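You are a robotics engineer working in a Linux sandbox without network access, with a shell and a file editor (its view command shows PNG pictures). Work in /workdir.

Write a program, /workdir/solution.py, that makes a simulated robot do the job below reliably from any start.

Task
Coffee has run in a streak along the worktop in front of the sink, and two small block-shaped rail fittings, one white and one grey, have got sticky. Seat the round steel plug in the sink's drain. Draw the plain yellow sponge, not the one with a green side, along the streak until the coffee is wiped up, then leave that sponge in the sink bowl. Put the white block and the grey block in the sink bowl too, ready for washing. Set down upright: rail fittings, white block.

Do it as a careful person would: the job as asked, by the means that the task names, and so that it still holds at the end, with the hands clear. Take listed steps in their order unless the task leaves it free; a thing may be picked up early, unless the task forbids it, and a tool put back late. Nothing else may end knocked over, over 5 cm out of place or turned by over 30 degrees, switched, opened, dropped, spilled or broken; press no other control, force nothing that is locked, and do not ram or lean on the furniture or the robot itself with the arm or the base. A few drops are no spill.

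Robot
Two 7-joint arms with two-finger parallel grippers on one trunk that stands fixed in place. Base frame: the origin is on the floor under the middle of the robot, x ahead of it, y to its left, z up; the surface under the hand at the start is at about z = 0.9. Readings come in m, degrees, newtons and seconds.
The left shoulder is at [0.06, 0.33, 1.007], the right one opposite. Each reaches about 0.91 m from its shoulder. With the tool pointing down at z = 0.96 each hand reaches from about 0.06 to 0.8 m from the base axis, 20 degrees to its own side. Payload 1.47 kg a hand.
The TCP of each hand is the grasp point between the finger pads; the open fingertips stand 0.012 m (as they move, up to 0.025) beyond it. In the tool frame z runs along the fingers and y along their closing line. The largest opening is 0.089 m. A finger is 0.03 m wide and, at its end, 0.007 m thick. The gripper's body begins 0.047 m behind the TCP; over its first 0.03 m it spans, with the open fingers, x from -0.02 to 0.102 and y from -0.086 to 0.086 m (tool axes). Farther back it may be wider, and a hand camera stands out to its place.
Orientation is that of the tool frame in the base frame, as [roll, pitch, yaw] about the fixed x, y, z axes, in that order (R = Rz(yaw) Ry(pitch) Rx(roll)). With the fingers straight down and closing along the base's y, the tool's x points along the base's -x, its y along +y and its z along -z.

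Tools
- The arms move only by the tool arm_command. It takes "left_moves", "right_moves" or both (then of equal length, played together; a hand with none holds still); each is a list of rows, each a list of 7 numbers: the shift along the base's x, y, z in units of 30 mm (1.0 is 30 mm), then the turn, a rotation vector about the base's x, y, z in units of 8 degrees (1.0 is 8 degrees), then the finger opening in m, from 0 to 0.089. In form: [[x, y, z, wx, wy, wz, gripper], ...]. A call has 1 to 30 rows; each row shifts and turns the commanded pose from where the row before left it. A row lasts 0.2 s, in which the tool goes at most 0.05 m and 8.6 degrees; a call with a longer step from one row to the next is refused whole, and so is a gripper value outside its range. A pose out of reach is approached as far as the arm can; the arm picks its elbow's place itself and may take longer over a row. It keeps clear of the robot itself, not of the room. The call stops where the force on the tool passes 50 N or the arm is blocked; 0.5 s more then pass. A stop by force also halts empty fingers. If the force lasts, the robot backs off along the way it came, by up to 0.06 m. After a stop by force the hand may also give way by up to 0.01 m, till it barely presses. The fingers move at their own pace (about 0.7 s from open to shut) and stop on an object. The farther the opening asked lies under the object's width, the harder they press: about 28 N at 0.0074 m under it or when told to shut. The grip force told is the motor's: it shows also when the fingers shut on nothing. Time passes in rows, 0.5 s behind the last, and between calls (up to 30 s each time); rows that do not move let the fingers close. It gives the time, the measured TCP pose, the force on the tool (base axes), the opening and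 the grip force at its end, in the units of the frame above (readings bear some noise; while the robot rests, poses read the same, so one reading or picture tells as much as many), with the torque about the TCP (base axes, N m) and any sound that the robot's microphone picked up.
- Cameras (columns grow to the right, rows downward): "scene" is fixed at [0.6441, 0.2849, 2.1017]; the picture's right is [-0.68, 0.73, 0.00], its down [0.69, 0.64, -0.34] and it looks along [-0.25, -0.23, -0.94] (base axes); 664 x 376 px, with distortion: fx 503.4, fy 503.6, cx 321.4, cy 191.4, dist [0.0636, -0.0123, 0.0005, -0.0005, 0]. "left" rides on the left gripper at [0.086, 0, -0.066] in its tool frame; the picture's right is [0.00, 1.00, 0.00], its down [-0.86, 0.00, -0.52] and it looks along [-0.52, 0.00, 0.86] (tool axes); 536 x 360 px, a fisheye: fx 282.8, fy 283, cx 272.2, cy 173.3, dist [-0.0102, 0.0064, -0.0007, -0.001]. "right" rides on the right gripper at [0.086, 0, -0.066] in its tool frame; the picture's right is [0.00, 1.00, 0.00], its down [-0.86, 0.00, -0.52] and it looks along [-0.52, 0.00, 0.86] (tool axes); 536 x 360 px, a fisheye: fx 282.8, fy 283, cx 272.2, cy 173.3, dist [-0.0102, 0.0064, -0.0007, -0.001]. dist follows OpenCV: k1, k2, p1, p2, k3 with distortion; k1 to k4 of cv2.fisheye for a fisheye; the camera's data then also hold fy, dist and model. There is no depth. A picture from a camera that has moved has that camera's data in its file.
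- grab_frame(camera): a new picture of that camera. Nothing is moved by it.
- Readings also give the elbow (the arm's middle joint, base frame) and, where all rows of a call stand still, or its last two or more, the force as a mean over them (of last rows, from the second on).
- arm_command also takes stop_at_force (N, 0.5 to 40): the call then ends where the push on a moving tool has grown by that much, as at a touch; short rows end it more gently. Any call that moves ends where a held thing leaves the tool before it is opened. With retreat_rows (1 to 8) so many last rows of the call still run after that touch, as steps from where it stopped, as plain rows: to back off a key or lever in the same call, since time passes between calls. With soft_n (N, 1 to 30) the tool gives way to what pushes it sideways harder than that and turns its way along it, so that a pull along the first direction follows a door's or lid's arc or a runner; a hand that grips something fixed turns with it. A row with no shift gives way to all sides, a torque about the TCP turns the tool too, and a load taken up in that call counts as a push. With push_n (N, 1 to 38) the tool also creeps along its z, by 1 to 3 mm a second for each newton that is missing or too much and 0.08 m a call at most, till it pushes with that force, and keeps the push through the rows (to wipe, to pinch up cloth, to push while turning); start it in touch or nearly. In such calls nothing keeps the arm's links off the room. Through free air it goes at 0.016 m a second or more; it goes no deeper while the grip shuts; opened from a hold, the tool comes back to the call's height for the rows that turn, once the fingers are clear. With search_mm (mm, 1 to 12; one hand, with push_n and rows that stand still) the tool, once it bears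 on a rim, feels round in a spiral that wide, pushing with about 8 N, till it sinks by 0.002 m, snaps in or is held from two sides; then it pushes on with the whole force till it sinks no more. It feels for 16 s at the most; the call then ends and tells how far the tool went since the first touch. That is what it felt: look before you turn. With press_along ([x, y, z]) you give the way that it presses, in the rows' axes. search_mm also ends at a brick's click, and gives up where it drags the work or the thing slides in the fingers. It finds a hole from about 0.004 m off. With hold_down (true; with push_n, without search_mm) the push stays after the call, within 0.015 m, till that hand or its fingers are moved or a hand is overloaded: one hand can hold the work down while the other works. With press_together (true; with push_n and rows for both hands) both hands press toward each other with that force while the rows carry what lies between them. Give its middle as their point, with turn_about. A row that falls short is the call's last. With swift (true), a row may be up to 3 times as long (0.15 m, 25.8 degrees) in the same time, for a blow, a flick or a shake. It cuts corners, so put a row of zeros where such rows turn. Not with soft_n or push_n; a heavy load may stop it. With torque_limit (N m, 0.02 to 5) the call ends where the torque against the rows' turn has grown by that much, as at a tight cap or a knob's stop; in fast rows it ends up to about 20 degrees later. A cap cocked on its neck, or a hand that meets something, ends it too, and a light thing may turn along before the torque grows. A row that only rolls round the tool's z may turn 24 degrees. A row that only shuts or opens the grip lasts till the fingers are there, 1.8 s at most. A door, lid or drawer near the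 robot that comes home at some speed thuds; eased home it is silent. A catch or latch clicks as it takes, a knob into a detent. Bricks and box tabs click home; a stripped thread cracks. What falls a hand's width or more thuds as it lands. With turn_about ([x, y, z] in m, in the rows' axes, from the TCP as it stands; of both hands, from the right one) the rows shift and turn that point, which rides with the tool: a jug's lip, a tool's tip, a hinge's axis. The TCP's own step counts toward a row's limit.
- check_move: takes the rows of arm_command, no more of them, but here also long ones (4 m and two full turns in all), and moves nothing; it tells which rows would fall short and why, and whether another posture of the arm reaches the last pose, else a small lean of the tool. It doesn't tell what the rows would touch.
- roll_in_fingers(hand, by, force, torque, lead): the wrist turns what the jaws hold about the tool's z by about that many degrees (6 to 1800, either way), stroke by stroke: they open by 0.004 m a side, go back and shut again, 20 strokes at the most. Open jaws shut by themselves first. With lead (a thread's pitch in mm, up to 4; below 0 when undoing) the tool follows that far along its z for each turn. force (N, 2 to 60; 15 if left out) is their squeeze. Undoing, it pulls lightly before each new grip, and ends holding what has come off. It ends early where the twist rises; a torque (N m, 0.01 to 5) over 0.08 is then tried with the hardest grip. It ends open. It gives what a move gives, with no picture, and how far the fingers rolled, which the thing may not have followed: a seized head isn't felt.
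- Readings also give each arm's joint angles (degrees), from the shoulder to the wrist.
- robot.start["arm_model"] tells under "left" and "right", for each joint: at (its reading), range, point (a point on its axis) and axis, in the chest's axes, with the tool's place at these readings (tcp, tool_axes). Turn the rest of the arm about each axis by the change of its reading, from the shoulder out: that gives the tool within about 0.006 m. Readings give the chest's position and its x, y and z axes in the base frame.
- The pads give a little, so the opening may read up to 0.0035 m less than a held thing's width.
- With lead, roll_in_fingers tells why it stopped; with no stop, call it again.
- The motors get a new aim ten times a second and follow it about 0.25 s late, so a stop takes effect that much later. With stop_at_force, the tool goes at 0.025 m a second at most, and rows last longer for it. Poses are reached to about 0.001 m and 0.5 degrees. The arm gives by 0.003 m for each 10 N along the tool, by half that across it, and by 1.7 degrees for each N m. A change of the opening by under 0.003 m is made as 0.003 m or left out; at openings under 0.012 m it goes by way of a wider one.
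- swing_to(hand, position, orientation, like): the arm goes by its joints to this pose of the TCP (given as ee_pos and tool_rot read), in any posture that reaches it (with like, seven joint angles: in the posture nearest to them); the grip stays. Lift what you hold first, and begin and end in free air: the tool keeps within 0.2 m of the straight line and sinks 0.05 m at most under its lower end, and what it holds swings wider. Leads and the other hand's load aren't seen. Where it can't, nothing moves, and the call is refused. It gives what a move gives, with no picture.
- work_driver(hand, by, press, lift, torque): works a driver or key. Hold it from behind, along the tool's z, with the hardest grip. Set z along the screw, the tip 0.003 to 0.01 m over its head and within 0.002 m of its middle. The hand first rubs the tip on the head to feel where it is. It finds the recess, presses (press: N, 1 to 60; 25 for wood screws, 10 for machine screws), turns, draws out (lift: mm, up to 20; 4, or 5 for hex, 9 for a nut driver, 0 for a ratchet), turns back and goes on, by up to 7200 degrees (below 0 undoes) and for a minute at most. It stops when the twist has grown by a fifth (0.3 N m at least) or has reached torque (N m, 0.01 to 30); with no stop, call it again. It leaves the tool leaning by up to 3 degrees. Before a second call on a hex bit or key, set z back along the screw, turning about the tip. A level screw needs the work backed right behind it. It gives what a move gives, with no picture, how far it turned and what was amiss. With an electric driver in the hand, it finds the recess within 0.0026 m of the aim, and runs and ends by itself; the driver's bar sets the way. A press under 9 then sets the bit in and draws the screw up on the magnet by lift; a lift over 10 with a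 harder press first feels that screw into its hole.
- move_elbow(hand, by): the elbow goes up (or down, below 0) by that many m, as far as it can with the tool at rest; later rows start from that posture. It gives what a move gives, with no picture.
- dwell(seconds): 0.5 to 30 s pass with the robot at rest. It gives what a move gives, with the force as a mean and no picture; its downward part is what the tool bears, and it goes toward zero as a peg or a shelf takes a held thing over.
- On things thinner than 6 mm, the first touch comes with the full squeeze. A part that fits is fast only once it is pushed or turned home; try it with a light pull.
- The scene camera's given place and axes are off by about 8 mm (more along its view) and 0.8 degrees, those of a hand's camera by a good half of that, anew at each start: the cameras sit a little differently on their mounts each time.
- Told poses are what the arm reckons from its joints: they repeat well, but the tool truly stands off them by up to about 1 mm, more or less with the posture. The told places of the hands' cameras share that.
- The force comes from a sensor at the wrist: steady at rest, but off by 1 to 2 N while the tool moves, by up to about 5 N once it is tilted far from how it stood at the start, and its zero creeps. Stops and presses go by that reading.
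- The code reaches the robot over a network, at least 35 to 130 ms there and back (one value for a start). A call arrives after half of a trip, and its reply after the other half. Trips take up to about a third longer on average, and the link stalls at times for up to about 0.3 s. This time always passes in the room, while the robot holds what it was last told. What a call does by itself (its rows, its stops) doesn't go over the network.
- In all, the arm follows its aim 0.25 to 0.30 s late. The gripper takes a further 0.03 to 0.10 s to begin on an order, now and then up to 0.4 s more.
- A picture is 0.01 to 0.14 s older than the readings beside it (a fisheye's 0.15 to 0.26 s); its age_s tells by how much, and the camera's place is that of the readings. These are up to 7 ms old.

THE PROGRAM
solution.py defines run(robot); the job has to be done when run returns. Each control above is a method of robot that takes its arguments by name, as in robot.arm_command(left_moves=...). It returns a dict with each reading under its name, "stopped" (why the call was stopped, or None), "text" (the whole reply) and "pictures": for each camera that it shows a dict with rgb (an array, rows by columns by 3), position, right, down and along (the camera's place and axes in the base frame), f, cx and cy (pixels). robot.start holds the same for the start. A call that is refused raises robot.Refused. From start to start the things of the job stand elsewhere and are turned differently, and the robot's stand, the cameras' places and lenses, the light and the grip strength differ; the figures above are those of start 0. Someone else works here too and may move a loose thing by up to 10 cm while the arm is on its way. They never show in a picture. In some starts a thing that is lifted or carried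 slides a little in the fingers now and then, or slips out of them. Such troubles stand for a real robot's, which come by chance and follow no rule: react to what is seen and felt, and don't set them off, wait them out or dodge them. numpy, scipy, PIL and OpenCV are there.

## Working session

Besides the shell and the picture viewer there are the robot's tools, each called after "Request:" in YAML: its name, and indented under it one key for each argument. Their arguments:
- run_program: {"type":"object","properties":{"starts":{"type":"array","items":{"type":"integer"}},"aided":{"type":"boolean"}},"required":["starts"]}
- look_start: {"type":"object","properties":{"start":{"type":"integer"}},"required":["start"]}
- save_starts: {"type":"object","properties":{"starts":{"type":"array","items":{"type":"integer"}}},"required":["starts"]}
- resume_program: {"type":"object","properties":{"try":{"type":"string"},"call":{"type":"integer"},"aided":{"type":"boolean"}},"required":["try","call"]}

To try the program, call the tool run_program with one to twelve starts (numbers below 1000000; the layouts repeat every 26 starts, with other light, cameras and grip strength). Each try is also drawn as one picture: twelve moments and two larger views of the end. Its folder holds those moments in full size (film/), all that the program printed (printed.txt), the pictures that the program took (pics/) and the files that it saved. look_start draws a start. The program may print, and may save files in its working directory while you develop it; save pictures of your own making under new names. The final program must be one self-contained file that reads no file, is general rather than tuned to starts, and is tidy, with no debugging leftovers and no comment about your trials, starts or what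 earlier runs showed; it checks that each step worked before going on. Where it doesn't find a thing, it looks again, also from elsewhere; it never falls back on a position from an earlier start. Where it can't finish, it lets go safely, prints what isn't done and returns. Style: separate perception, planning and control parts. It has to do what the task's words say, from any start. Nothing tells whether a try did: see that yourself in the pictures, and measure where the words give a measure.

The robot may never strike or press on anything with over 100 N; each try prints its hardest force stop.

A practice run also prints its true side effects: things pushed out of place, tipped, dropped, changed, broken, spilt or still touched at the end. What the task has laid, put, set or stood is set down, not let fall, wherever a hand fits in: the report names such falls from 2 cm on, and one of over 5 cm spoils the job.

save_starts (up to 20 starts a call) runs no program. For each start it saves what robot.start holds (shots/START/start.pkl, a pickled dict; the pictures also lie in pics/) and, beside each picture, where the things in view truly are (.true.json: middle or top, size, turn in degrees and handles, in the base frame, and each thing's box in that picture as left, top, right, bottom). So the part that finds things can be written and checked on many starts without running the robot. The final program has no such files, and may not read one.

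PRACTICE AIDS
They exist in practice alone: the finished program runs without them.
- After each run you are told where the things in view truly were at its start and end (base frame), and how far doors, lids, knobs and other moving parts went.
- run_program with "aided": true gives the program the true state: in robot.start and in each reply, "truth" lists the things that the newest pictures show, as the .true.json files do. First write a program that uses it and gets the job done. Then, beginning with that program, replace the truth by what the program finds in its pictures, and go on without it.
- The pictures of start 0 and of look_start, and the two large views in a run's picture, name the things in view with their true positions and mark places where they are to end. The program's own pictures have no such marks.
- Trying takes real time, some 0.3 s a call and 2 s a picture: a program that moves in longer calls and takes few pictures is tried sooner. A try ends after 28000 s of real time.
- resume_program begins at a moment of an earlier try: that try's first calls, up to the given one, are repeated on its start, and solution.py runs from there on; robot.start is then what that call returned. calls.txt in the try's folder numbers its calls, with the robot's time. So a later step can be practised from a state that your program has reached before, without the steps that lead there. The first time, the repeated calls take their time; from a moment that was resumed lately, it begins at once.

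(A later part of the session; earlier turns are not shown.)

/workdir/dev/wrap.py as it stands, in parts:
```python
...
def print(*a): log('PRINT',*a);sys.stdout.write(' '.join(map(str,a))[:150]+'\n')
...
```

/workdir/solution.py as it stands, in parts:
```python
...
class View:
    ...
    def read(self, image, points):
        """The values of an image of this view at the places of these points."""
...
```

Request:
run_program:
  starts: [265,263]
  aided: true

```text
start 265: the program ran to its end; ended at 371 s after 222 calls; force stops 0; side effects: none; picture: runs/023_start265/film.png
truly, at the start (base frame, m): sink plug middle [0.345, 0.178, 0.912], turned -90.0 degrees; sink drain top [0.485, -0.051, 0.754], turned -90.0 degrees; yellow sponge middle [0.44, -0.34, 0.916]; sink bowl top [0.485, -0.051, 0.754], turned -90.0 degrees; rail bracket middle [0.45, 0.262, 0.926], turned -138.0 degrees; rail end block middle [0.641, 0.166, 0.927], turned 151.0 degrees; lid middle [0.538, 0.294, 1.153], turned -76.0 degrees; ironing water bottle middle [0.538, 0.294, 1.031], turned -76.0 degrees; limescale spray trigger middle [0.495, 0.422, 1.129], turned to -0.0 degrees (shut 0.0, open 24.0); white edging strip middle [0.288, 0.267, 0.906], turned -75.0 degrees; degreaser spray trigger middle [0.631, 0.277, 1.099], turned to -0.0 degrees (shut 0.0, open 24.0); white edging strip middle [0.335, 0.308, 0.906], turned -66.0 degrees; limescale spray middle [0.5, 0.386, 1.036], turned -82.0 degrees; white edging strip middle [0.365, 0.371, 0.906], turned -67.0 degrees; nail brush middle [0.26, -0.34, 0.917], turned -75.0 degrees; degreaser spray middle [0.635, 0.308, 1.018], turned 82.0 degrees
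truly, at the end (base frame, m): sink plug middle [0.484, -0.053, 0.762], turned -90.0 degrees; sink drain top [0.485, -0.051, 0.754], turned -90.0 degrees; yellow sponge middle [0.565, -0.111, 0.77]; sink bowl top [0.485, -0.051, 0.754], turned -90.0 degrees; rail bracket middle [0.566, 0.009, 0.776], turned -139.0 degrees; rail end block middle [0.385, -0.053, 0.777], turned 9.0 degrees; lid middle [0.538, 0.294, 1.153], turned -76.0 degrees; sponge middle [0.3, -0.55, 0.916]; nail brush middle [0.26, -0.34, 0.917], turned -75.0 degrees; limescale spray middle [0.5, 0.386, 1.036], turned -82.0 degrees; white edging strip middle [0.365, 0.371, 0.906], turned -67.0 degrees; white edging strip middle [0.335, 0.308, 0.906], turned -66.0 degrees; ironing water bottle middle [0.538, 0.294, 1.031], turned -76.0 degrees; white edging strip middle [0.288, 0.267, 0.906], turned -75.0 degrees; crank washer crank middle [0.64, -0.451, 1.057], turned to 0.0 degrees (shut 0.0, open 360.0); tap aerator middle [0.31, -0.7, 0.908], turned -90.0 degrees
truly, parts that move: limescale spray trigger turns from 0 (shut) to 24 (open) degrees: -0 at the start, -0 to -0 on the way, -0 at the end; degreaser spray trigger turns from 0 (shut) to 24 (open) degrees: -0 at the start, -0 to -0 on the way, -0 at the end; sink tap lever turns from 0 (shut) to 60 (open) degrees: -0 at the start, -0 to -0 on the way, -0 at the end; crank washer crank turns from 0 (shut) to 360 (open) degrees: 0 at the start, 0 to 0 on the way, 0 at the end; ultrasonic bath time button slides from 0 (shut) to 3 (open) mm: -0 at the start, -0 to -0 on the way, -0 at the end; white sink drawer slides from 0 (shut) to 330 (open) mm: 0 at the start, 0 to 0 on the way, 0 at the end

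start 263: the program ran to its end; ended at 354 s after 219 calls; force stops 0; side effects: none; picture: runs/023_start263/film.png
truly, at the start (base frame, m): sink plug middle [0.336, 0.166, 0.912], turned -92.0 degrees; sink drain top [0.485, -0.051, 0.754], turned -90.0 degrees; yellow sponge middle [0.44, -0.34, 0.916]; sink bowl top [0.485, -0.051, 0.754], turned -90.0 degrees; rail bracket middle [0.427, 0.181, 0.926], turned -152.0 degrees; rail end block middle [0.623, 0.158, 0.927], turned 127.0 degrees; lid middle [0.538, 0.294, 1.153], turned -76.0 degrees; ironing water bottle middle [0.538, 0.294, 1.031], turned -76.0 degrees; white edging strip middle [0.288, 0.268, 0.906], turned -75.0 degrees; white edging strip middle [0.335, 0.309, 0.906], turned -66.0 degrees; limescale spray trigger middle [0.495, 0.422, 1.129], turned to -0.0 degrees (shut 0.0, open 24.0); limescale spray middle [0.5, 0.386, 1.036], turned -82.0 degrees; degreaser spray trigger middle [0.631, 0.277, 1.099], turned to -0.0 degrees (shut 0.0, open 24.0); white edging strip middle [0.366, 0.371, 0.906], turned -66.0 degrees; degreaser spray middle [0.635, 0.308, 1.018], turned 82.0 degrees; nail brush middle [0.26, -0.34, 0.917], turned -75.0 degrees
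truly, at the end (base frame, m): sink plug middle [0.485, -0.052, 0.762], turned -94.0 degrees; sink drain top [0.485, -0.051, 0.754], turned -90.0 degrees; yellow sponge middle [0.404, -0.11, 0.77]; sink bowl top [0.485, -0.051, 0.754], turned -90.0 degrees; rail bracket middle [0.405, 0.008, 0.776], turned -123.0 degrees; rail end block middle [0.587, -0.053, 0.777], turned 153.0 degrees; lid middle [0.538, 0.294, 1.153], turned -76.0 degrees; sponge middle [0.3, -0.55, 0.916]; nail brush middle [0.26, -0.34, 0.917], turned -75.0 degrees; limescale spray middle [0.5, 0.386, 1.036], turned -82.0 degrees; white edging strip middle [0.366, 0.371, 0.906], turned -66.0 degrees; white edging strip middle [0.335, 0.309, 0.906], turned -66.0 degrees; ironing water bottle middle [0.538, 0.294, 1.031], turned -76.0 degrees; white edging strip middle [0.288, 0.268, 0.906], turned -75.0 degrees; crank washer crank middle [0.64, -0.451, 1.057], turned to 0.0 degrees (shut 0.0, open 360.0); tap aerator middle [0.31, -0.7, 0.908], turned -90.0 degrees
truly, parts that move: limescale spray trigger turns from 0 (shut) to 24 (open) degrees: -0 at the start, -0 to -0 on the way, -0 at the end; degreaser spray trigger turns from 0 (shut) to 24 (open) degrees: -0 at the start, -0 to -0 on the way, -0 at the end; sink tap lever turns from 0 (shut) to 60 (open) degrees: -0 at the start, -0 to -0 on the way, -0 at the end; crank washer crank turns from 0 (shut) to 360 (open) degrees: 0 at the start, 0 to 0 on the way, 0 at the end; ultrasonic bath time button slides from 0 (shut) to 3 (open) mm: -0 at the start, -0 to -0 on the way, -0 at the end; white sink drawer slides from 0 (shut) to 330 (open) mm: 0 at the start, 0 to 0 on the way, 0 at the end
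```

```bash
cd /workdir; cut -c1-190 runs/023_start265/log.txt; echo; grep "cal\|tub\|swung\|PRINT\|end" runs/023_start263/log.txt | cut -c1-190
```

```text
60 cal [ 0.4849 -0.0516  0.754 ] [6, 6] [[1.05, 0.97, 0.97], [0.99, 0.99, 1.02]]
60 found 12 ['plug', 'white', 'grey '] plug [0.346, 0.175, 0.904] y0 s0.74 err[1, -3] | white [0.451, 0.261, 0.904] y42 s0.75 err[1, -1] | grey  [0.641, 0.165, 0.904] y150 s0.80 err[0, -1]
60 found 6 ['yello'] yello [0.439, -0.341, 0.9] y172 s0.60 err[-1, -1]
60 tub [156, -380] s0.57 wat [53, 345] 0 s0.57 red [152, 360] 263 s0.65 whi [16, 430] 82 s0.67 flo [138, 458] 0 s0.72 toi [232, 424] 0 s0.77
60 pick plug ([0.346, 0.175, 0.934, -0.0, 0.0, 0.0], 'c0.5 op0.044 clr0.030')
75   entry True plug [0.346, 0.176, 0.904] y0 s0.68 err[1, -2]
83   took op 0.0177 short 0.0012 call 58
90   release at [0.485, -0.053, 0.785, -0.1, -0.6, -0.2] op 0.0177 call 60 F 22.9 dz 0.0004
105 found 4 ['plug'] plug [0.484, -0.052, 0.754] y0 s0.79 err[0, 1]
109   crept [40.0, -50.0, -32.0, 113.0, -25.0, 111.0, -146.0]
110   swung right [45.0, -52.0, -32.0, 112.0, -28.0, 113.0, -142.0] False
113   stain 0.25 7565
113 pick yellow sponge ([0.439, -0.341, 0.933, -8.183, 0.0, 0.0], 'c0.9 op0.080 clr0.030')
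119   entry True yello [0.439, -0.34, 0.9] y170 s0.60 err[-1, 0]
126   took op 0.0423 short 0.0017 call 87
141   crept [52.0, -55.0, -34.0, 111.0, -30.0, 116.0, -138.0]
142   swung right [46.0, -53.0, -33.0, 112.0, -28.0, 113.0, -142.0] True
146   stain 0.06 4018
162   crept [50.0, -55.0, -33.0, 112.0, -29.0, 115.0, -139.0]
162   swung right [46.0, -53.0, -33.0, 112.0, -28.0, 113.0, -142.0] True
166   stain 0.06 0
182   crept [50.0, -54.0, -33.0, 112.0, -30.0, 115.0, -139.0]
183   swung right [46.0, -53.0, -32.0, 112.0, -28.0, 113.0, -142.0] True
186   stain 0.06 0
202   release at [0.566, -0.11, 0.789, -323.2, 0.2, -0.1] op 0.0423 call 120 F 7.4 dz 0.0006
217   crept [59.0, -59.0, -34.0, 111.0, -33.0, 119.0, -132.0]
218   swung right [46.0, -53.0, -32.0, 112.0, -28.0, 113.0, -142.0] False
230 found 4 ['plug', 'yello'] plug [0.485, -0.052, 0.754] y0 s0.82 err[1, 1] | yello [0.564, -0.112, 0.754] y35 s0.66 err[-1, -1]
234   crept [80.0, -59.0, -30.0, 100.0, -34.0, 130.0, -130.0]
235   swung left [59.0, -50.0, -30.0, 102.0, -26.0, 121.0, -145.0] False
250 found 5 ['grey ', 'white'] grey  [0.641, 0.165, 0.904] y150 s0.70 err[0, -1] | white [0.45, 0.261, 0.904] y41 s0.75 err[0, -1]
250 pick white block ([0.447, 0.258, 0.949, 40.923, 15.0, 0.0], 'c0.8 op0.062 clr0.030')
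257   entry True white [0.449, 0.261, 0.904] y42 s0.82 err[-1, -1]
264   took op 0.0397 short 0.0010 call 162
271   release at [0.562, 0.006, 0.801, 41.1, 15.2, -0.1] op 0.0397 call 164 F 28.1 dz 0.0005
280   crept [54.0, -48.0, -29.0, 103.0, -24.0, 119.0, -148.0]
281   swung left [59.0, -50.0, -29.0, 102.0, -26.0, 121.0, -145.0] False
294 found 4 ['plug', 'white', 'yello'] plug [0.485, -0.053, 0.754] y0 s0.77 err[1, 0] | white [0.565, 0.008, 0.754] y40 s0.82 err[-1, -1] | yello [0.564, -0.111, 0.754] y34 s0.65 err[-1, 0]
299   crept [76.0, -58.0, -30.0, 100.0, -33.0, 128.0, -132.0]
300   swung left [59.0, -50.0, -30.0, 102.0, -26.0, 121.0, -145.0] False
316 found 5 ['grey '] grey  [0.64, 0.165, 0.904] y150 s0.74 err[-1, -1]
316 pick grey block ([0.624, 0.172, 0.942, 143.327, -35.0, -14.0], 'c8.4 op0.074 clr0.008')
334   entry True grey  [0.639, 0.166, 0.904] y151 s0.78 err[-2, 0]
341   took op 0.04 short 0.0012 call 205
352   release at [0.402, -0.051, 0.79, 8.8, -35.0, -0.2] op 0.04 call 207 F 28.0 dz -0.0022
366 found 4 ['grey ', 'plug', 'white', 'yello'] grey  [0.385, -0.054, 0.754] y8 s0.86 err[0, -1] | plug [0.485, -0.052, 0.754] y0 s0.77 err[1, 1] | white [0.564, 0.008, 0.754] y41 s0.78 err[
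371 end

61 cal [ 0.4853 -0.0513  0.754 ] [7, 5] [[1.06, 0.98, 0.95], [0.98, 1.01, 1.01]]
61 tub [154, -378] s0.58 wat [54, 347] 0 s0.60 red [152, 362] 266 s0.67 whi [15, 434] 87 s0.71 flo [134, 454] 0 s0.68 toi [232, 426] 0 s0.76
82   took op 0.0176 short 0.0006 call 58
88   release at [0.485, -0.052, 0.784, -0.2, -0.3, -0.0] op 0.0176 call 60 F 25.7 dz 0.0004
108   swung right [42.0, -51.0, -32.0, 113.0, -26.0, 112.0, -144.0] False
125   took op 0.042 short 0.0019 call 87
141   swung right [42.0, -51.0, -32.0, 113.0, -26.0, 112.0, -144.0] True
161   swung right [43.0, -51.0, -32.0, 112.0, -26.0, 112.0, -144.0] True
182   swung right [43.0, -51.0, -32.0, 113.0, -27.0, 112.0, -144.0] True
198   release at [0.405, -0.111, 0.79, -219.1, -0.0, 0.1] op 0.0424 call 120 F 7.2 dz 0.0006
210   swung right [43.0, -51.0, -32.0, 112.0, -26.0, 112.0, -144.0] False
227   swung left [61.0, -50.0, -30.0, 102.0, -27.0, 121.0, -144.0] False
258   took op 0.0396 short 0.0007 call 161
265   release at [0.406, 0.008, 0.797, 56.6, 0.4, -0.1] op 0.0396 call 163 F 27.9 dz 0.0030
318   took op 0.04 short 0.0018 call 200
325   release at [0.572, -0.044, 0.792, 152.6, -25.1, -0.1] op 0.04 call 202 F 28.2 dz -0.0017
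337   swung left [60.0, -50.0, -30.0, 102.0, -26.0, 121.0, -145.0] False
354 end
```

```bash
cd /workdir; cat src/*.py > solution.py; python3 - <<'E'
import ast,re,collections
s=open('/workdir/solution.py').read();t=ast.parse(s)
names=collections.Counter(re.findall(r'[A-Za-z_]\w*',s))
for n in ast.walk(t):
    if isinstance(n,(ast.FunctionDef,ast.ClassDef)) and names[n.name]<2: print('unused def',n.name)
    if isinstance(n,ast.Name) and isinstance(n.ctx,ast.Store) and names[n.id]<2: print('unused',n.id,n.lineno)
print('long',[i for i,l in enumerate(s.split('\n'),1) if len(l)>108],'dev leftovers',[w for w in ('pickle','truth','open(','log(\'','MOST_CREEP=') if w in s])
E
grep -n "^MOST_CREEP" solution.py; md5sum solution.py; ls runs | tail -4; sed -n '/# ---- getting about/,/def note/p' src/f_job.py
```

```text
long [] dev leftovers []
1130:MOST_CREEP = 20.0                       # degrees that a joint may be off its usual angle
da9e180e02a44919daab3fe1dbc95fc6  solution.py
021_start265
022_start265
023_start263
023_start265
    # ---- getting about

    def travel(self, hand, goal):
        route = self.planner(hand).route(hand.joints, hand.pose, goal, hand.balls())
        if route is None:
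            raise OutOfReach(f"the {hand.name} arm has no free way")
        hand.follow(route)

    def park(self, hand):
        parked = PARKED[hand.name]
        try:
            if pose_distance(hand.pose, parked) > 0.02:
                self.travel(hand, parked)
        except OutOfReach:              # in free air, only a joint at its stop can be in the way
            if self.space.tool_clearance(densify([hand.pose, parked]), hand.balls()).min() < FREE_AIR:
                raise
            hand.swing_to(parked)

    def unwind(self, hand):
        """Going to and fro lets the joints creep toward their stops. Undo that in good time."""
        if hand.has_crept():
            self.park(hand)
            hand.swing_to(PARKED[hand.name])

    def make_room_for(self, hand):
        for other in self.hands.values():
            if other is not hand:
                self.park(other)

    def look_from(self, hand, viewpoints, shift):
        """Pictures from those of the viewpoints that the hand can get to, shifted a little."""
        self.make_room_for(hand)
        self.unwind(hand)
        views = []
        for viewpoint in viewpoints:
            try:
                self.travel(hand, np.array([*self.drain, 0, 0, 0]) + viewpoint + shift * MIRROR[hand.name])
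            except OutOfReach:
                continue
            if not hand.hold:
                hand.set_grip(OPEN)
            views.append(hand.look())
        return views

    # ---- finding things

    def find_sink(self):
        """Find the drain roughly. Gives the pictures that it took."""
        pictures = self.robot.start["pictures"]
        views = [View(pictures["scene"], "scene")]
        views += [hand.view(pictures[hand.name]) for hand in self.hands.values()]
        for turn in (20, 20, 20, None):
            self.drain = find_drain(views)
            if self.drain is not None:
                return views
            if turn:
                for hand, side in zip(self.hands.values(), (1, -1)):
                    hand.slide_to(hand.pose + [-0.02, 0.02 * side, 0.02, turn * side, 0, 0], step=0.012)
                    views.append(hand.look())
        raise Trouble("the sink's drain is not in sight")

    def calibrate_cameras(self, views):
        """Correct the drain's place, the hand cameras and these views. Tells whether they sufficed."""
        self.drain, mounts, sightings = calibrate(views, self.drain)
        for name, hand in self.hands.items():
            hand.mount, hand.cast = mounts[name], colour_cast(taken_by(sightings, name), self.drain)
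            for view in taken_by(views, name):
                view.set_mount(hand.mount)
                view.set_cast(hand.cast)
        return all(len(taken_by(sightings, name)) >= 3 for name in HANDS)

    def get_bearings(self):
        """Find the sink, calibrate the hand cameras on its drain and map the tall things."""
        views = self.find_sink()
        unseen = [Thing("", np.array([*self.drain[:2] + (x, y), WORKTOP_Z]), size=size)
                  for x, y, size in UNSEEN_CORNERS]
        self.space = Workspace(self.drain, []).with_things(unseen)
        viewpoints = {"right": DRAIN_VIEWPOINTS["right"] + WORKTOP.viewpoints,
                      "left": DRAINBOARD.viewpoints + BOTTLE_CORNER.viewpoints + DRAIN_VIEWPOINTS["left"]}
        for shift in SHIFTS:
            for name, poses in viewpoints.items():
                views += self.look_from(self.hands[name], poses, shift)
            calibrated = self.calibrate_cameras(views)
            own = {name: taken_by(views, name) for name in HANDS}
            standing = [find_tub(own["right"], self.drain, WORKTOP.region)]
            for name in BOTTLES:
                standing.append(find_bottle(own["left"], name, self.drain, BOTTLE_CORNER.region,
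                                            list(filter(None, standing))))
            if calibrated and all(standing):
                break
        if not calibrated:
            raise Trouble("the hand cameras do not see the drain")
        self.space = Workspace(self.drain, filter(None, standing))
        self.note(own["left"], [PLUG, *BLOCKS], DRAINBOARD)
        self.note(own["right"], [SPONGE], WORKTOP)

    def note(self, views, names, area):
```

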